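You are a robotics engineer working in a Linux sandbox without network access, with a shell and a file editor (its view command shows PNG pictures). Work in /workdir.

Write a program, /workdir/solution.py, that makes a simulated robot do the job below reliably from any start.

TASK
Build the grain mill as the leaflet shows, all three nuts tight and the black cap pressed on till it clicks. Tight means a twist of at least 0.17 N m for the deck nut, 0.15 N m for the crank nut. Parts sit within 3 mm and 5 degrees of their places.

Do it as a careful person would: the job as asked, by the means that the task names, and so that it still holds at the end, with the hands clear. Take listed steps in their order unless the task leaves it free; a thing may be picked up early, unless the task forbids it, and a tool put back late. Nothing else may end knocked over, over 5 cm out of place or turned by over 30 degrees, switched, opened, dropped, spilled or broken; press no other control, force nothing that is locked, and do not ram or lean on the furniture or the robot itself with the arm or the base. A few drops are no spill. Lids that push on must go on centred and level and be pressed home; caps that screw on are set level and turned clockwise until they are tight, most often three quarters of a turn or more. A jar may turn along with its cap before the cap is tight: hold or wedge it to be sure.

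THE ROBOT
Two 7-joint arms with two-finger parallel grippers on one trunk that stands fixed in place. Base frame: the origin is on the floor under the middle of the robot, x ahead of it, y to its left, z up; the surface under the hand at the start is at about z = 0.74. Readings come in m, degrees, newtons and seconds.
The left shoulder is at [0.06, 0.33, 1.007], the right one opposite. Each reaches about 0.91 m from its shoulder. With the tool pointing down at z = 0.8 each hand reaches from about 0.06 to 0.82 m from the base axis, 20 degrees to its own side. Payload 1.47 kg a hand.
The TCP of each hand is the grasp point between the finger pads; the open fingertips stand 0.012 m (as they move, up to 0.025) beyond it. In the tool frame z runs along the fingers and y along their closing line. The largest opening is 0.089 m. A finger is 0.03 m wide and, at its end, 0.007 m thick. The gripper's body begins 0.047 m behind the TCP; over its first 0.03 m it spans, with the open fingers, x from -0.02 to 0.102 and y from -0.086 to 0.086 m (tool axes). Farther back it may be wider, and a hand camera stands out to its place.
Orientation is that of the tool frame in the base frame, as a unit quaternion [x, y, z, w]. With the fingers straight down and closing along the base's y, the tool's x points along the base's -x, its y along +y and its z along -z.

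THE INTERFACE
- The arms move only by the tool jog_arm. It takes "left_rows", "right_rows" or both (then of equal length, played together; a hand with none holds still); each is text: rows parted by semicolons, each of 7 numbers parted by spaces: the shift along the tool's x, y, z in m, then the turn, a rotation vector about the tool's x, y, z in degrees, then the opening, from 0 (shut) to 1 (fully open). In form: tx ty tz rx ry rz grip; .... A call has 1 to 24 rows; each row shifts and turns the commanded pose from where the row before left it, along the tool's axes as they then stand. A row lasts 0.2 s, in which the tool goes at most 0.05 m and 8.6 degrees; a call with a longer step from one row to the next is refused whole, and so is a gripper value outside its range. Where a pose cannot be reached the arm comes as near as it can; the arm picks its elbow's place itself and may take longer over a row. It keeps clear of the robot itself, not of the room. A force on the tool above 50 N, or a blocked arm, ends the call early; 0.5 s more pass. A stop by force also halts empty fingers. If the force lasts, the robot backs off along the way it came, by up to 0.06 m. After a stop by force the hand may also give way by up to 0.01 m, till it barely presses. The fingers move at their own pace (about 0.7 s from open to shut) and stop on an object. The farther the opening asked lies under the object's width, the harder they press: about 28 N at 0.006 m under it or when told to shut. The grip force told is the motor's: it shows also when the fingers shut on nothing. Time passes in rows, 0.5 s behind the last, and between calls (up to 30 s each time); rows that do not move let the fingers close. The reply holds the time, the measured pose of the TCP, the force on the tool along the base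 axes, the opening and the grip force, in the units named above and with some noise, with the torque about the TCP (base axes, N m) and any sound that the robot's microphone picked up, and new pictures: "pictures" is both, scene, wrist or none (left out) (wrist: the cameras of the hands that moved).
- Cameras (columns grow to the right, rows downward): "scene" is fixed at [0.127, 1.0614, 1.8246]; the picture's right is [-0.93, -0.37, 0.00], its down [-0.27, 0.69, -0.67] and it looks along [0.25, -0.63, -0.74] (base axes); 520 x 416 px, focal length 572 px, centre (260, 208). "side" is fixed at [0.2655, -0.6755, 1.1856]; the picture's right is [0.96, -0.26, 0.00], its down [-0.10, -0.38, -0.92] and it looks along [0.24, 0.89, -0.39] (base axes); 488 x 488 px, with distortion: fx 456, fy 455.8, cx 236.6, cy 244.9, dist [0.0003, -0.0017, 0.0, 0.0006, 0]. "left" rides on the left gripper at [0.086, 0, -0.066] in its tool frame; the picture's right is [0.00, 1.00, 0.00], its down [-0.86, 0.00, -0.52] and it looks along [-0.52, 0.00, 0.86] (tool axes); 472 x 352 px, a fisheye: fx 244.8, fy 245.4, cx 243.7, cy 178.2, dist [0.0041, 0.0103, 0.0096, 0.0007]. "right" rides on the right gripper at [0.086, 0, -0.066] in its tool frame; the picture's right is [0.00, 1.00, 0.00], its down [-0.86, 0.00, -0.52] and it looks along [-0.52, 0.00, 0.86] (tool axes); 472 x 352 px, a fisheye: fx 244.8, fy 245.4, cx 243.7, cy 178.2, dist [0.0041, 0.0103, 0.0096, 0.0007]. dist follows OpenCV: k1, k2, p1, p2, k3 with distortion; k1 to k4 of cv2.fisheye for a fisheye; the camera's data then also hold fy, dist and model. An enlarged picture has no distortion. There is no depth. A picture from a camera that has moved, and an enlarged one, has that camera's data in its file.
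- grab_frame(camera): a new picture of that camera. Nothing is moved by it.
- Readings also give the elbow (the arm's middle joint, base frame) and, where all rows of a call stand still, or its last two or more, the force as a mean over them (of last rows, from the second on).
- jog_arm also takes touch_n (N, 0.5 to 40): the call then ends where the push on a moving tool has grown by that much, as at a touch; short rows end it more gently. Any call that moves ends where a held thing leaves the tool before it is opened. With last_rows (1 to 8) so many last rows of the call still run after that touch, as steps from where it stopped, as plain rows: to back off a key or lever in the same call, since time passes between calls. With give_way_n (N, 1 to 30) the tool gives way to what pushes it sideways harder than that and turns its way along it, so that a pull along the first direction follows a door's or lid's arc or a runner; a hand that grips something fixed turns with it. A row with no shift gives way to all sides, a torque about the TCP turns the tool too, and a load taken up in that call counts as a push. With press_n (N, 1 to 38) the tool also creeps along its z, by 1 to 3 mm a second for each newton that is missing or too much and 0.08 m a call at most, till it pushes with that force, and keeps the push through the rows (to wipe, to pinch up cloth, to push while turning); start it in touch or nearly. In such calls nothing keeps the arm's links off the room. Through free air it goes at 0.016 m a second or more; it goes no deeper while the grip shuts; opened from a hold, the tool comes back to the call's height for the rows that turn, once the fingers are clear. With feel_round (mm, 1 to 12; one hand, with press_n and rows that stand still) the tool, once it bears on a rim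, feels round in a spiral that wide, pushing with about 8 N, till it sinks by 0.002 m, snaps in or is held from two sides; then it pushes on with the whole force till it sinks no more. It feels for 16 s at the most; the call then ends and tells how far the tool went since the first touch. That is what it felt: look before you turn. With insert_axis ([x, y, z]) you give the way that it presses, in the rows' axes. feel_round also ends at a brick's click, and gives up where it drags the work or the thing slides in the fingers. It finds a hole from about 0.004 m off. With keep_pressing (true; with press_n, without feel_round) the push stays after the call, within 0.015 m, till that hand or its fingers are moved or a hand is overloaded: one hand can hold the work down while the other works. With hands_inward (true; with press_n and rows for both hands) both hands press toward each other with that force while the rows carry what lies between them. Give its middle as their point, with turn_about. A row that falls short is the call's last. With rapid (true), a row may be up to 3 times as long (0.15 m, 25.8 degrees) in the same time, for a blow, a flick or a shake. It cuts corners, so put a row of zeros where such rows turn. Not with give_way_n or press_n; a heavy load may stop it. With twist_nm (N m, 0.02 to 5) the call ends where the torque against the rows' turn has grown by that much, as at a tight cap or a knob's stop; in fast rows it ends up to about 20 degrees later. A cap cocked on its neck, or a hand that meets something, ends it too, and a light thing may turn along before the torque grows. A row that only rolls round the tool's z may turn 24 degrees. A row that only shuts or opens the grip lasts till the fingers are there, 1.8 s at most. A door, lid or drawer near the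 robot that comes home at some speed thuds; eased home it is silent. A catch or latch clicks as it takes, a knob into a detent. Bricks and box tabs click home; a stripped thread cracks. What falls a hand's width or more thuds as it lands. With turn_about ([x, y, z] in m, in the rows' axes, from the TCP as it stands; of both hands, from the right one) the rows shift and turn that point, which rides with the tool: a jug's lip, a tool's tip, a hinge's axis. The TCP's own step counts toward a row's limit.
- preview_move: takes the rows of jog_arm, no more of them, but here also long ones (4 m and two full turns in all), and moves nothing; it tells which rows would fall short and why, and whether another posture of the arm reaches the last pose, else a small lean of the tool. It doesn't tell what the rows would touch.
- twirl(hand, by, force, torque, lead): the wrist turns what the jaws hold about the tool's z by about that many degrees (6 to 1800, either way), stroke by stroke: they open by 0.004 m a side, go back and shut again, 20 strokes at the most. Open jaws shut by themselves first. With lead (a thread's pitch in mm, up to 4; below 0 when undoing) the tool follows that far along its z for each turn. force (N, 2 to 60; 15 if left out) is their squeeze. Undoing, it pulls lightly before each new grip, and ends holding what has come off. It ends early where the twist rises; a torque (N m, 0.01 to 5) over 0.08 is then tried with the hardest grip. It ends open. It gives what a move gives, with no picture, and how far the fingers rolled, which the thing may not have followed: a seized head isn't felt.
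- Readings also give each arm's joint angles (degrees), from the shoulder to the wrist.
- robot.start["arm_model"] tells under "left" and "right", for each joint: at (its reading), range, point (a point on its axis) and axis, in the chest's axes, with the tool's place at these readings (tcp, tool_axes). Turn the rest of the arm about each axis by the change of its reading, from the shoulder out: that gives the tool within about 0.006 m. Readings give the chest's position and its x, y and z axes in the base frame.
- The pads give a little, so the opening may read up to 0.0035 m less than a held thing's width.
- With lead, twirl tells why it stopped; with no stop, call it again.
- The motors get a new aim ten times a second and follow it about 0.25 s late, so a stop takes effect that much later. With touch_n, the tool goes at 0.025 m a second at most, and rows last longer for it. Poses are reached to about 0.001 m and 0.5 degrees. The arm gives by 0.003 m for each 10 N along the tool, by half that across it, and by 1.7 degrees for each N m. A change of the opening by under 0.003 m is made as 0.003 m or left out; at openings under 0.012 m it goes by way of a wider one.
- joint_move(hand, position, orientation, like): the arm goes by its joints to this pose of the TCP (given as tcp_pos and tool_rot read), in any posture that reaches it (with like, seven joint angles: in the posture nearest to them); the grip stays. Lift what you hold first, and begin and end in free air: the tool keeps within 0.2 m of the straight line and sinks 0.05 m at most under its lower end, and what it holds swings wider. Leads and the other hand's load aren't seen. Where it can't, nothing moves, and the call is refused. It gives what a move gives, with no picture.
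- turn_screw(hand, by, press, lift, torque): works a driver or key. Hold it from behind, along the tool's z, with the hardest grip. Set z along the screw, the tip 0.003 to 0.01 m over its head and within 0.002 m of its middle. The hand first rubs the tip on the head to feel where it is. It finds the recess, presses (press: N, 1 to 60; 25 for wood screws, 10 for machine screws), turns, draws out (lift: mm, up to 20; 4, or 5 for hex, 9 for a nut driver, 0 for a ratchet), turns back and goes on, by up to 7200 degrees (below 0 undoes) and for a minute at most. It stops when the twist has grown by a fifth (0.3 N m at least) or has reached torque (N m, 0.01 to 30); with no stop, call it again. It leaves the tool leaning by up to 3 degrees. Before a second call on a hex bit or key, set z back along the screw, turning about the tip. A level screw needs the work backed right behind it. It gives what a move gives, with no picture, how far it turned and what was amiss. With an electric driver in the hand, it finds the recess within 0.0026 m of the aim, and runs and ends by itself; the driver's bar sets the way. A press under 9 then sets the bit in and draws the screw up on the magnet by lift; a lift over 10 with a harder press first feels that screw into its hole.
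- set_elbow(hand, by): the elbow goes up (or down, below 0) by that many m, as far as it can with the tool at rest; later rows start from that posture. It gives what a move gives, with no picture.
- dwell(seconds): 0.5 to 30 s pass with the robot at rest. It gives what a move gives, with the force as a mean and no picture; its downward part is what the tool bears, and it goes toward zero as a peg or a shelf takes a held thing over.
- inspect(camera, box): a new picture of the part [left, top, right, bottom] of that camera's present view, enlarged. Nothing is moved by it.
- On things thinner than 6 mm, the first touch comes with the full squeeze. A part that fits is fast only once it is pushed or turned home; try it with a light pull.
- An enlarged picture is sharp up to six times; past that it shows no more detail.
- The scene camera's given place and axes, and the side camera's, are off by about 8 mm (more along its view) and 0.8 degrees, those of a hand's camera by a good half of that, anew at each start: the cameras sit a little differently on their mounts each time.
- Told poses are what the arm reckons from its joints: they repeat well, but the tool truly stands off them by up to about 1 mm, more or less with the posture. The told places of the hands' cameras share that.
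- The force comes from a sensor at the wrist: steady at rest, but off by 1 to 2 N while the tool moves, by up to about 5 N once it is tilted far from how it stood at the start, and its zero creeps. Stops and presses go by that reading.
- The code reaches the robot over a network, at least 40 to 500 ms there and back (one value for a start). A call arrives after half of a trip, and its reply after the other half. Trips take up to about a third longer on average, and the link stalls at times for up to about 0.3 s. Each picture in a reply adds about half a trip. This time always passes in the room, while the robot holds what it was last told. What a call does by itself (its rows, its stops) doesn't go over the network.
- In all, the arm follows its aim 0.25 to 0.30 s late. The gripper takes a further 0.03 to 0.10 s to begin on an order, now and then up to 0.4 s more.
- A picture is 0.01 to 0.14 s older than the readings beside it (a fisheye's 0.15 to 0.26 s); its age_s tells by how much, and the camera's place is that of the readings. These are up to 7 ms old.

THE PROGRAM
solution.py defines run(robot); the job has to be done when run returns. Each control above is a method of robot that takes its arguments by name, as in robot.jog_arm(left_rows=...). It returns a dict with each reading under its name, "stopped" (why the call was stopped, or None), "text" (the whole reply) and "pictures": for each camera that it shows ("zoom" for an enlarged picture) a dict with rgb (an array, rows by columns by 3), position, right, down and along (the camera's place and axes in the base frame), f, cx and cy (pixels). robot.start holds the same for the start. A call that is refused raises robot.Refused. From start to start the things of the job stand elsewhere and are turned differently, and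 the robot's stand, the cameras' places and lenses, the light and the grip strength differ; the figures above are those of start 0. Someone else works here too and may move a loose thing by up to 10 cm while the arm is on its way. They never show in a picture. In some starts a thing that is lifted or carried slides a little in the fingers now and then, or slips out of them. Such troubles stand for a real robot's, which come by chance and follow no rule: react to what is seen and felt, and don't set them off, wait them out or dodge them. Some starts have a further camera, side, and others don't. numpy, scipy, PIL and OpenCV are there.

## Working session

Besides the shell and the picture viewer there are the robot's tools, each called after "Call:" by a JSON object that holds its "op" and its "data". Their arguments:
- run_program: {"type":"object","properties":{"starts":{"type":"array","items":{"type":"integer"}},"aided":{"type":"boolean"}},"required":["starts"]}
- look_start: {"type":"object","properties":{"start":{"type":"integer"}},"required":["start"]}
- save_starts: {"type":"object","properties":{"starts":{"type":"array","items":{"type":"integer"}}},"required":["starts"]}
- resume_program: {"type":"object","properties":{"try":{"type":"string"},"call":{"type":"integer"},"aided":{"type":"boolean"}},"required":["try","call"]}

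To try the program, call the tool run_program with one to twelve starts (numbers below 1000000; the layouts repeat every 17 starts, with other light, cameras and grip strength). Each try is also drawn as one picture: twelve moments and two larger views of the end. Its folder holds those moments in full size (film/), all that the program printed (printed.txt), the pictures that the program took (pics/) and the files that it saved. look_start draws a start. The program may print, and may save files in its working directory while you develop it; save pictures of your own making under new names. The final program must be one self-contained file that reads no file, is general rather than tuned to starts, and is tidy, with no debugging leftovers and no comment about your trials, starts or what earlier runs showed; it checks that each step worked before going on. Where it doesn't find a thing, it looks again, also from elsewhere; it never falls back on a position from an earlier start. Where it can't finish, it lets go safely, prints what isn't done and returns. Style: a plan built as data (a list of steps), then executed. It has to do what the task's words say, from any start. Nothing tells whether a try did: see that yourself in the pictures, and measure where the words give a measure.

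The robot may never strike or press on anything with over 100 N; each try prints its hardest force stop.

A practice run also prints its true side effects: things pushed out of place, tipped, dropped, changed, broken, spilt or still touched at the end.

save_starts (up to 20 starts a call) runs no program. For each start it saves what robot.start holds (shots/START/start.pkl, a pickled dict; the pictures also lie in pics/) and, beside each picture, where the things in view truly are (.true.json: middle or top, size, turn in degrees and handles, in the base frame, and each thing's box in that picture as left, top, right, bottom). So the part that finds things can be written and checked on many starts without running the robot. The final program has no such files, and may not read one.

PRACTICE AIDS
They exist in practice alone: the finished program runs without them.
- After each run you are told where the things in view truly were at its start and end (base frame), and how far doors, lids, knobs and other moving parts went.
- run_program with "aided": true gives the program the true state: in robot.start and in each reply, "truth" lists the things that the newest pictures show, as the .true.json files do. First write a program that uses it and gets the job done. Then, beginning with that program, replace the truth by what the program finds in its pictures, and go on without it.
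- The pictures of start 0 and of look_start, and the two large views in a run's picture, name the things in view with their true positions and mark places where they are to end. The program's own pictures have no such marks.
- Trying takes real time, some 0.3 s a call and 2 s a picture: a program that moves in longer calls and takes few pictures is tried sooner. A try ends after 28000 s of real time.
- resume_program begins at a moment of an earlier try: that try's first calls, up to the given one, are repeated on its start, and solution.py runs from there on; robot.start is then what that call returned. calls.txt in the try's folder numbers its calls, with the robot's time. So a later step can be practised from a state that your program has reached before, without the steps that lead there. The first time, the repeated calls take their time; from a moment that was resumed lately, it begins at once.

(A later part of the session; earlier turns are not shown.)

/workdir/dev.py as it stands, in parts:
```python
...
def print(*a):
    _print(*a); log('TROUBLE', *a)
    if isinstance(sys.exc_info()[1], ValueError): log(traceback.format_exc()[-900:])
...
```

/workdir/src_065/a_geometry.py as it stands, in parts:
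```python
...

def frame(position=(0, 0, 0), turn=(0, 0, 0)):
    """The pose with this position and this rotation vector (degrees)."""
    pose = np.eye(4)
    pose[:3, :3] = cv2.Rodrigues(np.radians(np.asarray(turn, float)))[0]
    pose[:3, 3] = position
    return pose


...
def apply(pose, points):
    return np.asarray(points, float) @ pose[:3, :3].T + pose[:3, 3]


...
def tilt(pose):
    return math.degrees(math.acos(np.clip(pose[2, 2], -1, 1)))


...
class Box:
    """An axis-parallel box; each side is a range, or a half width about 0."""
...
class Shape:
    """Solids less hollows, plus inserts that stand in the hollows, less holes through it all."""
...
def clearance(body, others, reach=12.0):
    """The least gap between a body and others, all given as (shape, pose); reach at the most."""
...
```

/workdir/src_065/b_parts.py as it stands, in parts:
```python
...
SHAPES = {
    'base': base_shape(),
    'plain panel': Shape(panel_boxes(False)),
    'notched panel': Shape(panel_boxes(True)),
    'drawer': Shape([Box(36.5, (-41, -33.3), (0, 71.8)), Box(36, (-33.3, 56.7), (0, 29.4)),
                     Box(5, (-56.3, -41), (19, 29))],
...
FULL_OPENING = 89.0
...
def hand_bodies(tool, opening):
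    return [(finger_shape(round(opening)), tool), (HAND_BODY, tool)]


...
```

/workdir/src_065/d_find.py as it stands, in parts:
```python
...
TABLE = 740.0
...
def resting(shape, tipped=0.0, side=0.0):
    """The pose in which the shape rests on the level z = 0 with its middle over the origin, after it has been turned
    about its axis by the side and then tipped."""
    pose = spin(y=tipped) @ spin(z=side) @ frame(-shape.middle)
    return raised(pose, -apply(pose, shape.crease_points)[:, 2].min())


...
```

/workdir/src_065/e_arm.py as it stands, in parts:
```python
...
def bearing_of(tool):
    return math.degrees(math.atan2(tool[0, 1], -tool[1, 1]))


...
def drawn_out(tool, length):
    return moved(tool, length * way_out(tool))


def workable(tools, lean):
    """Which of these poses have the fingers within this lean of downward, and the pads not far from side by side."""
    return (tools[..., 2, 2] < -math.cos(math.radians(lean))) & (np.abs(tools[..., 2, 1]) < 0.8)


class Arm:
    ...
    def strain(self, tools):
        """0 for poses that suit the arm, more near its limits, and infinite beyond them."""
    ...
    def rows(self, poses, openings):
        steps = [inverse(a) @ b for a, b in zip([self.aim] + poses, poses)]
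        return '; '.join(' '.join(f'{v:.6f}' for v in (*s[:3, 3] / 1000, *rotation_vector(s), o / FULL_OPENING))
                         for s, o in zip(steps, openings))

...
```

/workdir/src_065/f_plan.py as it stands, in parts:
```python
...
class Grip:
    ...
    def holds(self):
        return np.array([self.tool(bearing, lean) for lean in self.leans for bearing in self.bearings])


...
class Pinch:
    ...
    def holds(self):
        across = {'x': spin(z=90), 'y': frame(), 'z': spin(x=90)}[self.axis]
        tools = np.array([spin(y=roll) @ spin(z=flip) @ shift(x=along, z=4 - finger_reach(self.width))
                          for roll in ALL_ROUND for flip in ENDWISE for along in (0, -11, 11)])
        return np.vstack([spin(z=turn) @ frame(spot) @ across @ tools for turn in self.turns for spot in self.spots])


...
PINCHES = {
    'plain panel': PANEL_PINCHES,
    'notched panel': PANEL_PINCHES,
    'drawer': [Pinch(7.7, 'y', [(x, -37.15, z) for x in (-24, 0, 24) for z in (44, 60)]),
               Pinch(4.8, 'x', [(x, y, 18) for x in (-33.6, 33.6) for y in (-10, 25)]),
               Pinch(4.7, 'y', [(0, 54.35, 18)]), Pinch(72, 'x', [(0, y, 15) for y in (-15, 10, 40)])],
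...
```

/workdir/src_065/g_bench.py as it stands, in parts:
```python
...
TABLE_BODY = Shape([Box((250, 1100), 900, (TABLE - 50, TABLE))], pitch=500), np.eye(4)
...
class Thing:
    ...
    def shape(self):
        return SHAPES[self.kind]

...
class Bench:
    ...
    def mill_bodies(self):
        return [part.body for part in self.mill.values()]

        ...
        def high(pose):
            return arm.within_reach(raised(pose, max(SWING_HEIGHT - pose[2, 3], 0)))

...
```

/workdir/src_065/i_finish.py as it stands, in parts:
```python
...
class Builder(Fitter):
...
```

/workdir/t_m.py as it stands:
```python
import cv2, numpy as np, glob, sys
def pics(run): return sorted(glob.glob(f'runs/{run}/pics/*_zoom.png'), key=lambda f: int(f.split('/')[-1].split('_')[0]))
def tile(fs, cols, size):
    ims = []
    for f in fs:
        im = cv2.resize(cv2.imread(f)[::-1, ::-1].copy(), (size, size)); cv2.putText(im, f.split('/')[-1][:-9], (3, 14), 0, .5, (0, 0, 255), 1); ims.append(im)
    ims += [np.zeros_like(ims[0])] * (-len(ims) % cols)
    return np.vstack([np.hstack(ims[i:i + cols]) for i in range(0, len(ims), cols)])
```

View /workdir/v/m.png

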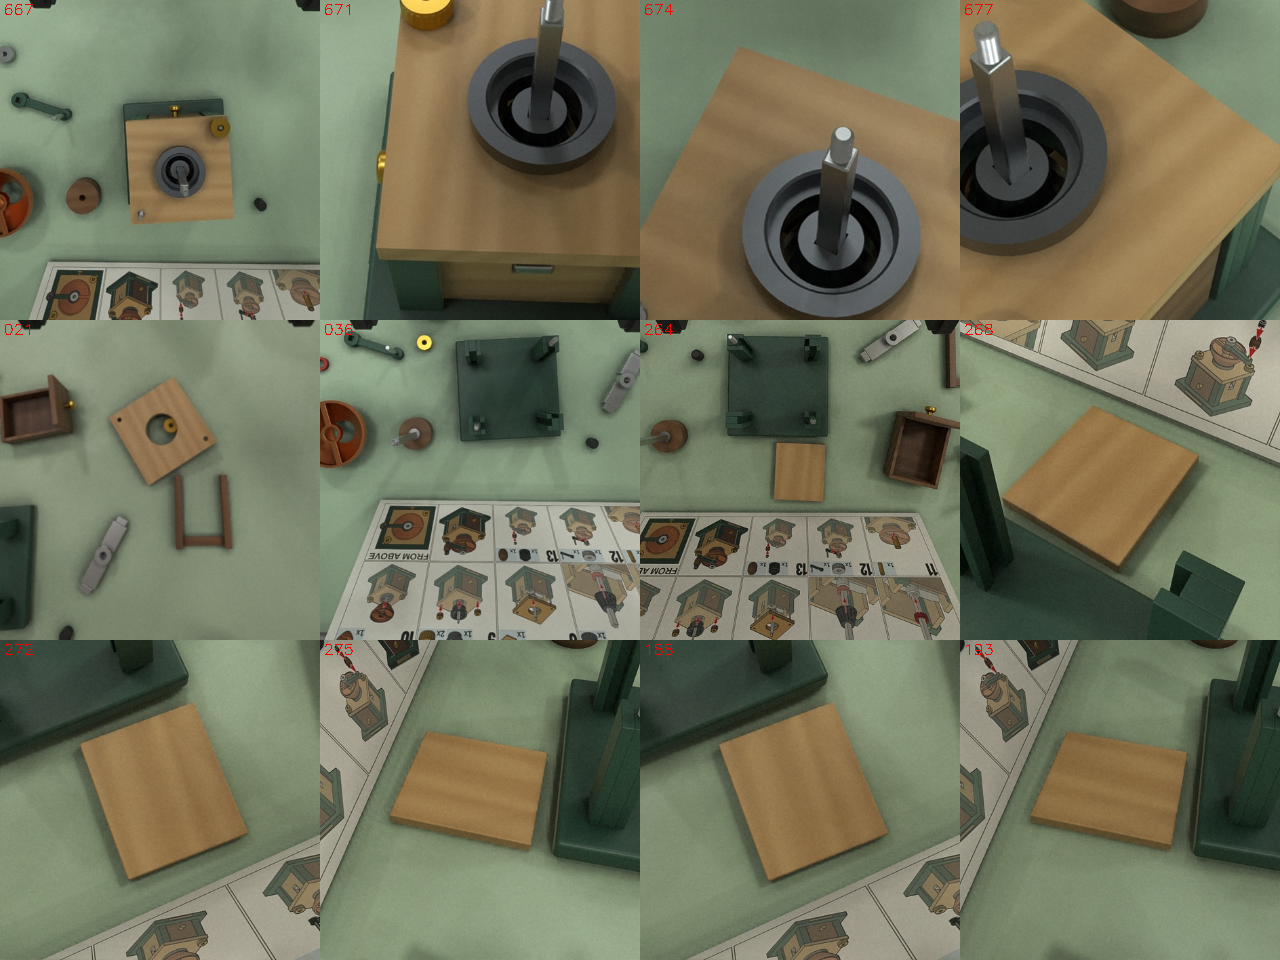

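```bash
cd /workdir && export OMP_NUM_THREADS=1 OPENBLAS_NUM_THREADS=1 && sed -n '/^def finger_reach/,$p' src/b_parts.py | grep -v '^$' | head -50; cat > t_106.py <<'E'
import glob, pickle, sys
exec(''.join(open(f).read() for f in sorted(glob.glob('src/[a-j]_*.py'))))
def load(run):
    d = pickle.load(open(f'runs/{run}/state_-1.pkl', 'rb')); b = Builder.__new__(Builder); b.arms = []
    for v in d['arms']:
        a = Arm.__new__(Arm); vars(a).update(v); a.held_width = a.dropped = None; b.arms.append(a)
    b.loose = [Thing(*t) for t in d['loose'] if t[0] not in ('plain panel', 'ring burr')]; b.mill = {n: Thing(*t) for n, t in d['mill'].items()}; b.lost = {}; b.phantoms = []
    b.walls = [(Shape([Box(*zip(lo, hi))], pitch=12), p) for lo, hi, p in d['walls']]
    return b
if __name__ == '__main__':
    b = load('064_start21'); print([(s.low.round(), s.high.round(), p[:3, 3].round()) for s, p in b.walls])
    t = Thing('plain panel', frame((718, 43, TABLE), (0, 0, 88)) @ resting(SHAPES['plain panel'], 90, 90)); b.loose.append(t)
    print(np.ptp(apply(t.pose, t.shape.corners), axis=0))
    for g in t.grips + PINCHES[t.kind]:
        H = g.holds[workable(t.pose @ g.holds, 62)]; op = min(g.width + g.spare, FULL_OPENING); rows = []
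        for h in H:
            tool = t.pose @ h
            cl = lambda obs: min(clearance(body, obs, 9) for height in (0, 25, 80) for body in hand_bodies(drawn_out(tool, height), op))
            rows.append((round(bearing_of(tool)), round(180 - tilt(tool)), tool[:3, 3].round().tolist(), *[round(cl(o), 1) for o in (b.walls, b.mill_bodies(), [x.body for x in b.loose if x is not t], [TABLE_BODY], [t.body])], [round(float(a.strain(tool)), 1) for a in b.arms]))
        rows.sort(key=lambda r: -min(r[3:6])); print(type(g).__name__, g.width, len(H))
        for r in [r for r in rows if r[6] > .3 and r[7] > .5][:3]: print('   ', r)
E
python t_106.py
```

```text
def finger_reach(opening):
    """How far the fingertips stand beyond the TCP: they swing on 55 mm links."""
    return math.sqrt(55 ** 2 - (35.5 - (FULL_OPENING - opening) / 2) ** 2) - 29.7
@functools.lru_cache(maxsize=None)
def finger_shape(opening):
    tip, face = finger_reach(opening), opening / 2
    solids = [Box(26, 51, (-80, -46))]
    for s in (-1, 1):
        def across(y0, y1):
            return (face + y0) * s, (face + y1) * s
        solids += [Box(PAD_HALF_WIDTH, across(0, 6.8), (tip - 41.5, tip)),
                   Box(9.5, across(6.8, 12.3), (tip - 41.5, tip - 7.5)),
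                   Box(14, across(2.5, 19), (tip - 62, tip - 41.5)),
                   Box(11, across(19, 33), (tip - 72, tip - 47)),
                   Box(8, (45 * s, (62 + 0.3 * opening) * s), (tip - 100, tip - 57)),
                   Box(15, (12 * s, (face + 14) * s), (-52, tip - 56))]
    return Shape(solids, pitch=3.0)
HAND_BODY = Shape([Box(32, 49, (-115, -80)), Box(39, 44, (-160, -115)), Box(50, 50, (-270, -160)),
                   Box((-57, -32), 17, (-124, -81)), Box((74, 110), 14, (-94, -58)),
                   Box((55, 84), 7, (-113, -82)), Box((32, 55), 7, (-132, -102))], pitch=4.0)
def hand_bodies(tool, opening):
    return [(finger_shape(round(opening)), tool), (HAND_BODY, tool)]
def lowest_of_hand(tools, opening):
    """The height of the hand's lowest corner, for a stack of tool poses."""
    upward = tools[..., 2, :3]
    return tools[..., 2, 3] + np.min([np.minimum(upward * box.low, upward * box.high).sum(-1)
                                      for box in finger_shape(round(opening)).solids + HAND_BODY.solids], 0)
[(array([  0., 644.,   0.]), array([ 60., 748., 290.]), array([710.,   0., 740.])), (array([  0., -52.,   0.]), array([ 60., 233., 290.]), array([782.,   0., 740.])), (array([   0., -633.,    0.]), array([  60., -478.,  290.]), array([768.,   0., 740.])), (array([   0., -200.,    0.]), array([  60., -124.,  290.]), array([781.,   0., 740.])), (array([   0., -208.,    0.]), array([ 60., 165., 290.]), array([780.,   0., 740.]))]
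[88.12343765 76.74243995  7.8       ]
Righting 85.6 1
    (88, 25, [718.0, 51.0, 760.0], np.float64(-0.8), np.float64(-4.3), np.float64(-2.2), np.float64(2.7), np.float64(1.7), [0.1, inf])
Grip 85.6 12
    (88, 40, [719.0, 60.0, 762.0], np.float64(-1.7), np.float64(-1.8), 9, np.float64(2.1), np.float64(1.7), [inf, 0.4])
    (-92, 30, [718.0, 54.0, 761.0], np.float64(-1.6), np.float64(-2.0), 9, np.float64(2.2), np.float64(1.7), [0.0, inf])
    (-92, 40, [718.0, 56.0, 762.0], np.float64(-3.7), np.float64(-0.6), 9, np.float64(2.1), np.float64(1.7), [0.0, inf])
Pinch 7.8 0
Pinch 73.8 108
    (178, 15, [737.0, 42.0, 760.0], np.float64(5.0), np.float64(5.7), 9, np.float64(2.8), np.float64(6.1), [inf, inf])
    (-2, 0, [703.0, 44.0, 758.0], np.float64(1.7), np.float64(5.0), 9, np.float64(4.1), np.float64(6.1), [0.4, inf])
    (178, 0, [681.0, 44.0, 758.0], 9, np.float64(1.5), 9, np.float64(4.1), np.float64(6.1), [0.6, inf])
Pinch 85.6 162
    (88, 0, [719.0, 79.0, 754.0], np.float64(-0.9), np.float64(-0.2), 9, np.float64(1.3), np.float64(1.7), [0.5, inf])
    (-92, 0, [719.0, 79.0, 754.0], np.float64(-0.9), np.float64(-0.2), 9, np.float64(1.3), np.float64(1.7), [0.5, inf])
    (88, 0, [718.0, 32.0, 754.0], np.float64(0.6), np.float64(-1.5), 9, np.float64(1.3), np.float64(1.7), [inf, inf])
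```

```bash
cd /workdir && python - <<'E'
from t_m import *
import json
a = pics('065_start100')
# pictures about the deck step
ns = [int(f.split('/')[-1].split('_')[0]) for f in a]
near = []
for f in a:
    j = json.load(open(f.replace('.png', '.json'))); p = np.array(j['position']); d = np.array(j['along']); hit = p + d * (0.75 - p[2]) / d[2]
    if np.hypot(p[0] - .55, p[1] - .42) < .2 and int(f.split('/')[-1].split('_')[0]) > 300: near.append(f)
print(len(near)); cv2.imwrite('v/m2.png', tile([a[0]] + near[:14], 5, 256))
E
```

```text
16
```

View /workdir/v/m2.png

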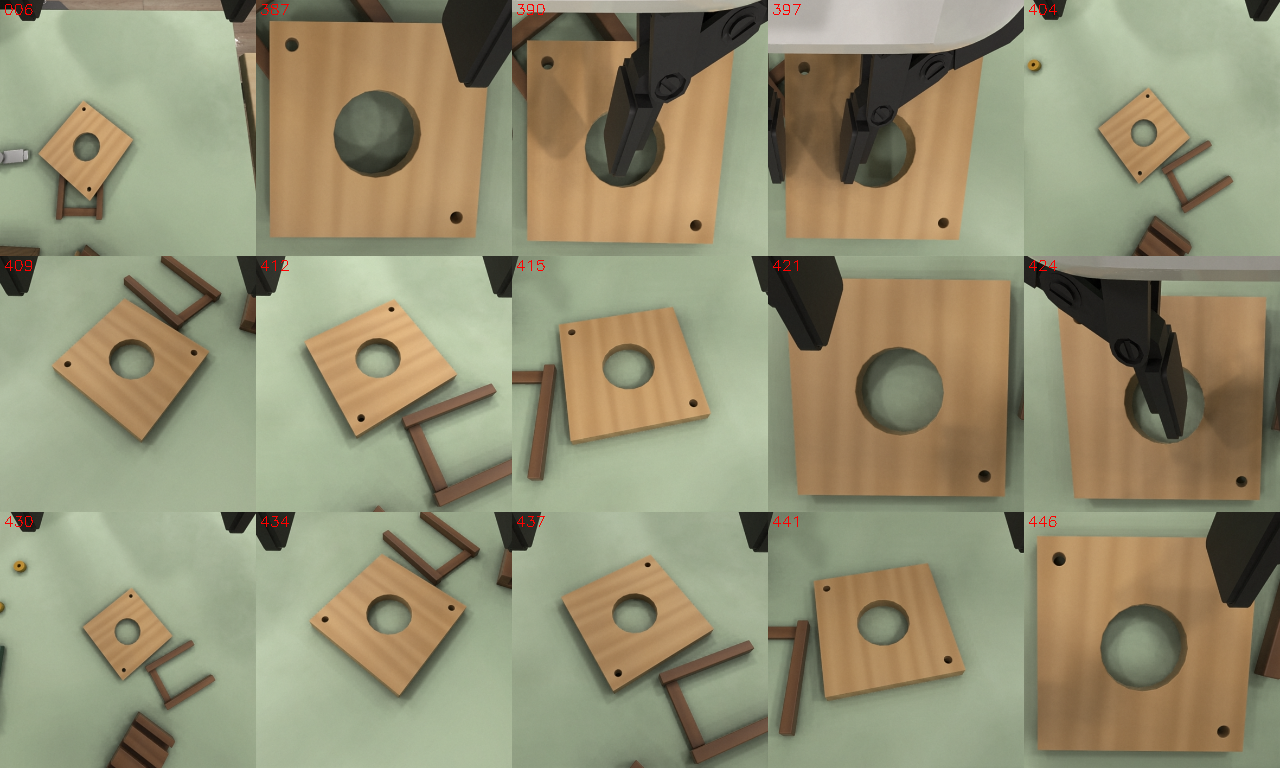

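```bash
cd /workdir && wc -l src/*.py && cat src/g_bench.py
```

```text
   255 src/a_geometry.py
   120 src/b_parts.py
   250 src/c_vision.py
   376 src/d_find.py
   259 src/e_arm.py
   207 src/f_plan.py
   356 src/g_bench.py
   623 src/h_work.py
   232 src/i_finish.py
    52 src/j_run.py
  2730 total


# ----------------------------------------------------------------------------
# What is where, and the ways between
# ----------------------------------------------------------------------------

TABLE_BODY = Shape([Box((250, 1100), 900, (TABLE - 50, TABLE))], pitch=500), np.eye(4)
SWING_HEIGHT = TABLE + 300
FOREARM_RADIUS = 70.0
TABLE_SPOTS = [(480, 490), (730, 490), (730, 200), (480, 200), (480, -380), (730, -380), (730, -90), (480, -90)]


@dataclass(eq=False)
class Thing:
    kind: str
    pose: np.ndarray
    spread: tuple = STANDING                        # how far it may stand off that pose
    origin: np.ndarray = None                       # where it was taken up
    bad_holds: list = field(default_factory=list)   # poses of the tool, in its frame, in which taking it went wrong

    @property
    def shape(self):
        return SHAPES[self.kind]

    @property
    def body(self):
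        return self.shape, self.pose

    @property
    def middle(self):
        return apply(self.pose, self.shape.middle)

    @property
    def fallen(self):
        return tilt(self.pose) > 45

    @property
    def askew(self):
        return self.spread == ASKEW

    @property
    def righting(self):
        """The known way in which it lies after a fall, or None."""
        return next((way for way in RIGHTINGS.get(self.kind, ())
                     if way.lying(self.shape)[2, :3] @ self.pose[2, :3] > math.cos(math.radians(15))), None)

    @property
    def alike(self):
        """The poses that are the same to look at, but offer other grips."""
        way = self.righting
        if way and way.tipped == 180:
            return [self.pose @ spin(z=turn) for turn in (FOURFOLD if self.kind == 'cone burr' else EIGHTFOLD)]
        if way and way.either_end:
            return [self.pose, turned(self.pose, self.middle, 180 * self.pose[:3, :3] @ way.lying(self.shape)[2, :3])]
        return [self.pose]

    @property
    def grips(self):
        way = self.righting
        return [way, way.carrying(self.shape)] if way else [] if self.fallen else GRIPS[self.kind]


def standing(pose):
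    return frame((*pose[:2, 3], TABLE), (0, 0, heading(pose)))


class Bench:
    """The things on the table, the mill as far as it is built, and the two arms."""

    def __init__(self, robot):
        self.arms = [Arm(robot, side) for side in ('left', 'right')]
        self.loose, self.mill, self.walls = [], {}, []
        self.lost = {}          # for each kind, a thing that has gone out of sight
        self.phantoms = []      # things as they were thought to be, when the eye or the fingers did not find them
        self.due = np.inf       # the time by which the present task has to be done

    @property
    def clock(self):
        return max(arm.reply['clock'] for arm in self.arms)

    def things(self):
        return [*self.loose, *self.mill.values()]

    def bodies(self, but=None):
        return [thing.body for thing in self.things() if thing is not but]

    def mill_bodies(self):
        return [part.body for part in self.mill.values()]

    def obstacles(self, but=None):
        return self.bodies(but) + self.walls

    def stock(self, kind):
        """The loose things of this kind, the nearest first."""
        return sorted((thing for thing in self.loose if thing.kind == kind), key=lambda thing: thing.pose[0, 3])

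    # Ways

    def forearm_gap(self, arm, tools):
        points = arm.posture(tools)[2]
        return np.min([shape.distance(apply(inverse(pose), points), FOREARM_RADIUS + 30)
                       for shape, pose in self.obstacles() + [TABLE_BODY]], (0, 1)) - FOREARM_RADIUS

    def gap(self, arm, tool, opening, reach=12.0):
        """The least gap between the forearm and hand, with what it holds, and all else."""
        bodies, other = hand_bodies(tool, opening) + arm.load(tool), self.other(arm)
        others = self.obstacles() + hand_bodies(other.pose, other.opening) + [TABLE_BODY]
        return min(self.forearm_gap(arm, tool), *(clearance(body, others, reach) for body in bodies))

    def travel(self, arm, target, opening=None):
        """Goes up as far as needed, across, and down to the target. Jaws that are to narrow do so first."""
        opening = arm.opening if opening is None else opening
        arm.aim = start = arm.pose
        room = 22 if arm.held else 15

        def gap(pose):
            return self.gap(arm, pose, opening, room + 1)

        ends = [(pose[:3, 3], gap(pose) - 1) for pose in (start, target)]
        tight = min(3, *(least for _, least in ends))
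        if ends[1][1] < -4:
            raise Trouble('no room for the hand')

        def wanted(pose):
            return min(room, *(least + 0.2 * norm((pose[:3, 3] - place)[:2]) for place, least in ends))

        for height in np.arange(max(start[2, 3], target[2, 3]), TABLE + 500, 25):
            corners = [raised(pose, height - pose[2, 3]) for pose in (start, target)]
            across = [arm.within_reach(pose) for pose in corners[:1] + arm.sweep(*corners)]
            up, down = arm.line(start, across[0], step=30), arm.line(across[-1], target, step=30)
            if all(gap(pose) >= wanted(pose) for pose in across) and all(gap(pose) >= tight for pose in up + down):
                break
        else:
            raise Trouble('no free way for the hand')
        poses = [start] * int(opening < arm.opening) + arm.route(*up, *across[1:], *down, target)
        reason = arm.follow(poses, [opening] * len(poses))
        if reason:
            raise (OutOfReach if 'out of reach' in reason else Trouble)(f'the arm was stopped on its way: {reason}')

    def swing(self, arm, target):
        """Goes by the joints, high over everything, to above the target. That brings the elbow back up."""
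        def high(pose):
            return arm.within_reach(raised(pose, max(SWING_HEIGHT - pose[2, 3], 0)))

        for way_up in (arm.pose, plumb(arm.pose), arm.stretched(plumb(arm.pose))):
            if arm.pose[2, 3] < SWING_HEIGHT - 10:
                with contextlib.suppress(OutOfReach):
                    self.travel(arm, high(way_up))
        if arm.pose[2, 3] < SWING_HEIGHT - 100:
            raise Trouble('the hand cannot rise')
        arm.unwind(arm.stretched(high(target)))

    def park(self, arm):
        if norm(arm.pose[:3, 3] - arm.parking[:3, 3]) > 5:
            self.swing(arm, arm.parking)

    def withdraw(self):
        for arm in self.arms:
            self.park(arm)

    def take_turn(self, arm):
        """Gets the other arm out of this one's way."""
        self.park(self.other(arm))

    def get_ready(self, arm, target):
        """Gets the other arm out of the way, and this one into a plain posture for the target."""
        self.take_turn(arm)
        if arm.joints[1] < 0 or arm.joints[5] < 0 or not -15 < arm.joints[2] < 60:
            self.swing(arm, target)

    def head_for(self, arm, target, opening=None):
        self.get_ready(arm, target)
        self.travel(arm, target, opening)

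    def other(self, arm):
        return self.arms[self.arms[0] is arm]

    def nearer_arm(self, point):
        return self.arms[int(point[1] < 0)]

    # The first look round

    def overview(self, arm, spot, distance=450.0):
        """A picture of the table round this spot, from high above."""
        point = np.array([*spot, TABLE])
        far = norm((point - arm.shoulder)[:2]) > 560
        self.head_for(arm, arm.within_reach(arm.pose_to_see(point, 0, 30 if far else 15, distance, 14)), arm.widest)
        across = (arm.pose @ arm.mount)[:3, :2].T
        return arm.picture(point + 0.445 * distance * np.vstack([across, -across]))

    def survey(self):
        """Looks the table over, finds the base, calibrates both hand cameras on it and finds the parts."""
        views, self.mill = [], {}
        self.withdraw()
        for spot in TABLE_SPOTS:
            arm = self.nearer_arm(spot)
            views.append((arm, self.overview(arm, spot)))
        masks = [paint_masks(view) for _, view in views]
        self.walls = [slab for (_, view), mask in zip(views, masks) for slab in leaflets(view, mask)]
        seen = [sighting for (_, view), mask in zip(views, masks) for sighting in sightings('base', view, mask)]
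        if not seen:
            raise Trouble('the base is nowhere to be seen')
        self.mill['base'] = Thing('base', standing(max(seen, key=lambda sighting: sighting.score).pose))
        for arm in reversed(self.arms):
            self.calibrate(arm)
        for arm, view in views:
            view.pose = view.tool @ arm.mount
        self.adopt([sighting for (_, view), mask in zip(views, masks) for kind in STOCK
                    for sighting in sightings(kind, view, mask)], STOCK)

    def calibrate(self, arm):
        """Views the base from four sides, to learn how the camera sits and which way round the base stands."""
        self.take_turn(arm)
        base = self.mill['base']
        views, fits = [], {quarter: [] for quarter in FOURFOLD}
        for turn, lean in ((-100, 0), (-45, 25), (45, 25), (100, 0)):
            def cost(choice):
                off_turn, off_lean, above = choice
                bearing = arm.azimuth(base.pose) + turn + off_turn
                tool = arm.pose_to_see(base.middle, bearing, lean + off_lean, 280, above)
                return arm.strain(tool) + abs(off_turn) / 40 + abs(off_lean) / 15 + abs(above - 8) / 20 \
                    + 10 * (tool[2, 3] < TABLE + 195), tool
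            choices = itertools.product((-30, -15, 0, 15, 30), (-20, -10, 0, 10, 20, 30), (0, 8, 16))
            self.travel(arm, min(map(cost, choices), key=lambda entry: entry[0])[1])
            view = arm.picture(apply(base.pose, 1.1 * base.shape.corners))
            pose, score = best_shift(*base.body, view, grid(25, 1.2), 3)
            if score > 0.4:
                views.append(view)
                for quarter, found in fits.items():
                    found.append(fit_edges(base.shape, pose @ spin(z=quarter), view, belief([10, 10, 10, 2, 2, 3]),
                                           widths=(6, 5, 4, 3, 2, 1.5, 1, 1)))
        if len(views) < 3:
            raise Trouble('the base is not where it was seen')
        quarter = max(fits, key=lambda quarter: sum(fit.support for fit in fits[quarter]))
        error, pose = solve_mount(views, fits[quarter], base.pose @ spin(z=quarter))
        arm.mount, base.pose = arm.mount @ error, standing(pose)

    # Seeking what has gone out of sight

    def lose(self, thing):
        self.loose = [other for other in self.loose if other is not thing]
        self.lost[thing.kind] = thing

    def doubt(self, thing):
        self.lose(thing)
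        self.phantoms.append(thing)

    def search(self, kind):
        """Looks for a thing of this kind: where it was last, and then all over the table. One that has not been taken
        out of its rack or stand is at first sought together with that."""
        last = self.lost.get(kind, self.mill['base'])
        sought, seen, examined = kind, [], []
        if kind in HOLDERS and last.origin is None and sum(thing.kind == kind for thing in self.phantoms) < 3:
            sought = HOLDERS[kind]
            self.loose = [thing for thing in self.loose if HOLDERS.get(thing.kind, thing.kind) != sought]
        if sought == 'rack':
            sought = list(RACK_LOADS)[sum(part.kind in HOLDERS for part in self.mill.values())]
        for spot in [last.middle[:2]] + sorted(TABLE_SPOTS, key=lambda spot: norm(spot - last.middle[:2])):
            view = self.overview(self.nearer_arm(spot), spot)
            upright = self.sighted(sought, view, [(0, 0)])
            if sought in MADE_OF or (last.origin is None and any(map(self.sure, upright))):
                seen += upright
            else:
                seen += self.follow_leads(kind, view, last.middle, examined)
            if any(map(self.sure, seen)):
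                break
        known = self.stock(kind)
        if sought in MADE_OF:
            self.adopt(seen, {sought: 1})
        elif seen:
            best = max(seen, key=self.worth)
            holds = [inverse(best.pose) @ last.pose @ hold for hold in last.bad_holds]
            self.loose.append(Thing(kind, best.pose, best.spread, last.origin, holds))
        if self.stock(kind) == known:
            raise Trouble(f'the {kind} is nowhere to be seen')
        self.lost.pop(kind, None)

    def sighted(self, kind, view, ways):
        """The credible sightings of this kind of thing resting on the table in one of these ways, the best first."""
        seen = [sighting for masks in (paint_masks(view), masks_without(view, self.bodies())) for way in ways
                for sighting in sightings(kind, view, masks, *way) if self.worth(sighting) > 0]
        return sorted(filter(self.has_room, seen), key=self.worth, reverse=True)

    def follow_leads(self, kind, view, near, examined):
        """Examines the places of an overview where the thing may lie, the nearest first, till it is found for sure.
        Returns the sightings."""
        def away(point):
            return norm((point - near)[:2])

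        hints, seen = self.sighted(kind, view, [(0, 0), *FALLS.get(kind, ())]), []
        points = leads(kind, view, self.things(), self.walls) + [hint.middle for hint in hints[:2]]
        points = sorted(points, key=away)[:4]
        if not examined:
            below = lead_at(SHAPES[kind], view, view.project([(*near[:2], TABLE + 20)]), self.bodies())
            points.insert(sum(away(point) < 60 for point in points), below)
        points[:0] = [hint.middle for hint in hints[:1] if self.sure(hint)]
        most = len(examined) + 7
        while points and len(examined) < most and not any(map(self.sure, seen)):
            point = points.pop(0)
            if all(norm(point - other) > 20 for other in examined):
                examined.append(point)
                sighting = self.examine(kind, point, view, hints)
                sighting.score *= 1 + 0.25 * math.exp(-(away(sighting.middle) / 100) ** 2)
                if sighting.score > 0.33:
                    seen.append(sighting)
                if sighting.score > 0.22:           # it may lie at the edge of those views
                    points.insert(0, sighting.middle)
        return seen

    def examine(self, kind, point, overview, hints):
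        """Views the point from three sides. Returns the best sighting there of this kind of thing, however it lies."""
        arm, shape, views = self.nearer_arm(point), SHAPES[kind], []
        for turn in (-110, 0, 110):
            options = []
            for off, lean, distance in itertools.product(range(-30, 31, 15), range(-20, 41, 10), (290, 350)):
                tool = arm.pose_to_see(point, arm.azimuth(frame(point)) + turn + off, lean, distance, 3)
                options.append((arm.strain(tool) + abs(off) / 40 + abs(lean) / 15 + distance / 100, tool))
            tool = next((tool for cost, tool in sorted(options, key=lambda option: option[0])
                         if np.isfinite(cost) and self.gap(arm, tool, FULL_OPENING, 29) > 28), None)
            if tool is not None:
                self.head_for(arm, tool, FULL_OPENING)
                views.append(arm.picture(point + (shape.radius + MARGIN) * np.vstack([np.eye(3), -np.eye(3)])))
        views = views or [overview]
        masks = [paint_masks(view, overview)[LOOKS[kind][0]] for view in views]
        hunt = PoseHunt(kind, point, views, masks, self.things())
        seen = [hunt.best([hint.pose for hint in hints if norm(hint.middle - point) < 30][:4])]
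        if not self.sure(seen[0]) and norm(hunt.heart - point) > 20:
            seen.append(PoseHunt(kind, hunt.heart, views, masks, self.things()).best([]))
        return max(seen, key=lambda sighting: sighting.score)

    def has_room(self, sighting):
        return not any(overlap((SHAPES[sighting.kind], sighting.pose), other) for other in self.bodies())

    def worth(self, sighting):
        """Above 0 for a sighting that is worth a closer look. It counts for less far from the base, and where it has
        come to nothing before."""
        away = norm(sighting.pose[:2, 3] - self.mill['base'].pose[:2, 3])
        doubts = sum(thing.kind == sighting.kind and norm(thing.middle - sighting.middle) < 4
                     and abs(tilt(thing.pose) - tilt(sighting.pose)) < 20 for thing in self.phantoms)
        return sighting.score * 0.8 ** doubts * math.exp(-(max(away - 400, 0) / 250) ** 2) - 0.3

    def sure(self, sighting):
        return self.worth(sighting) > 0.16

    def adopt(self, seen, wanted):
        """Takes the best sightings as things, so many of each kind as wanted."""
        wanted = dict(wanted)
        seen = sorted((sighting for sighting in seen if self.worth(sighting) > 0), key=self.worth, reverse=True)
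        for sighting in sorted(best_together(seen, wanted, self.worth), key=self.worth, reverse=True) + seen:
            if wanted.get(sighting.kind) and self.has_room(sighting):
                wanted[sighting.kind] -= 1
                if sighting.kind in MADE_OF:
                    self.loose += [Thing(kind, sighting.pose @ frame(at), IN_HOLDER[HOLDERS.get(kind, kind)])
                                   for kind, at in MADE_OF[sighting.kind]]
                else:
                    self.loose.append(Thing(sighting.kind, sighting.pose, sighting.spread))
```

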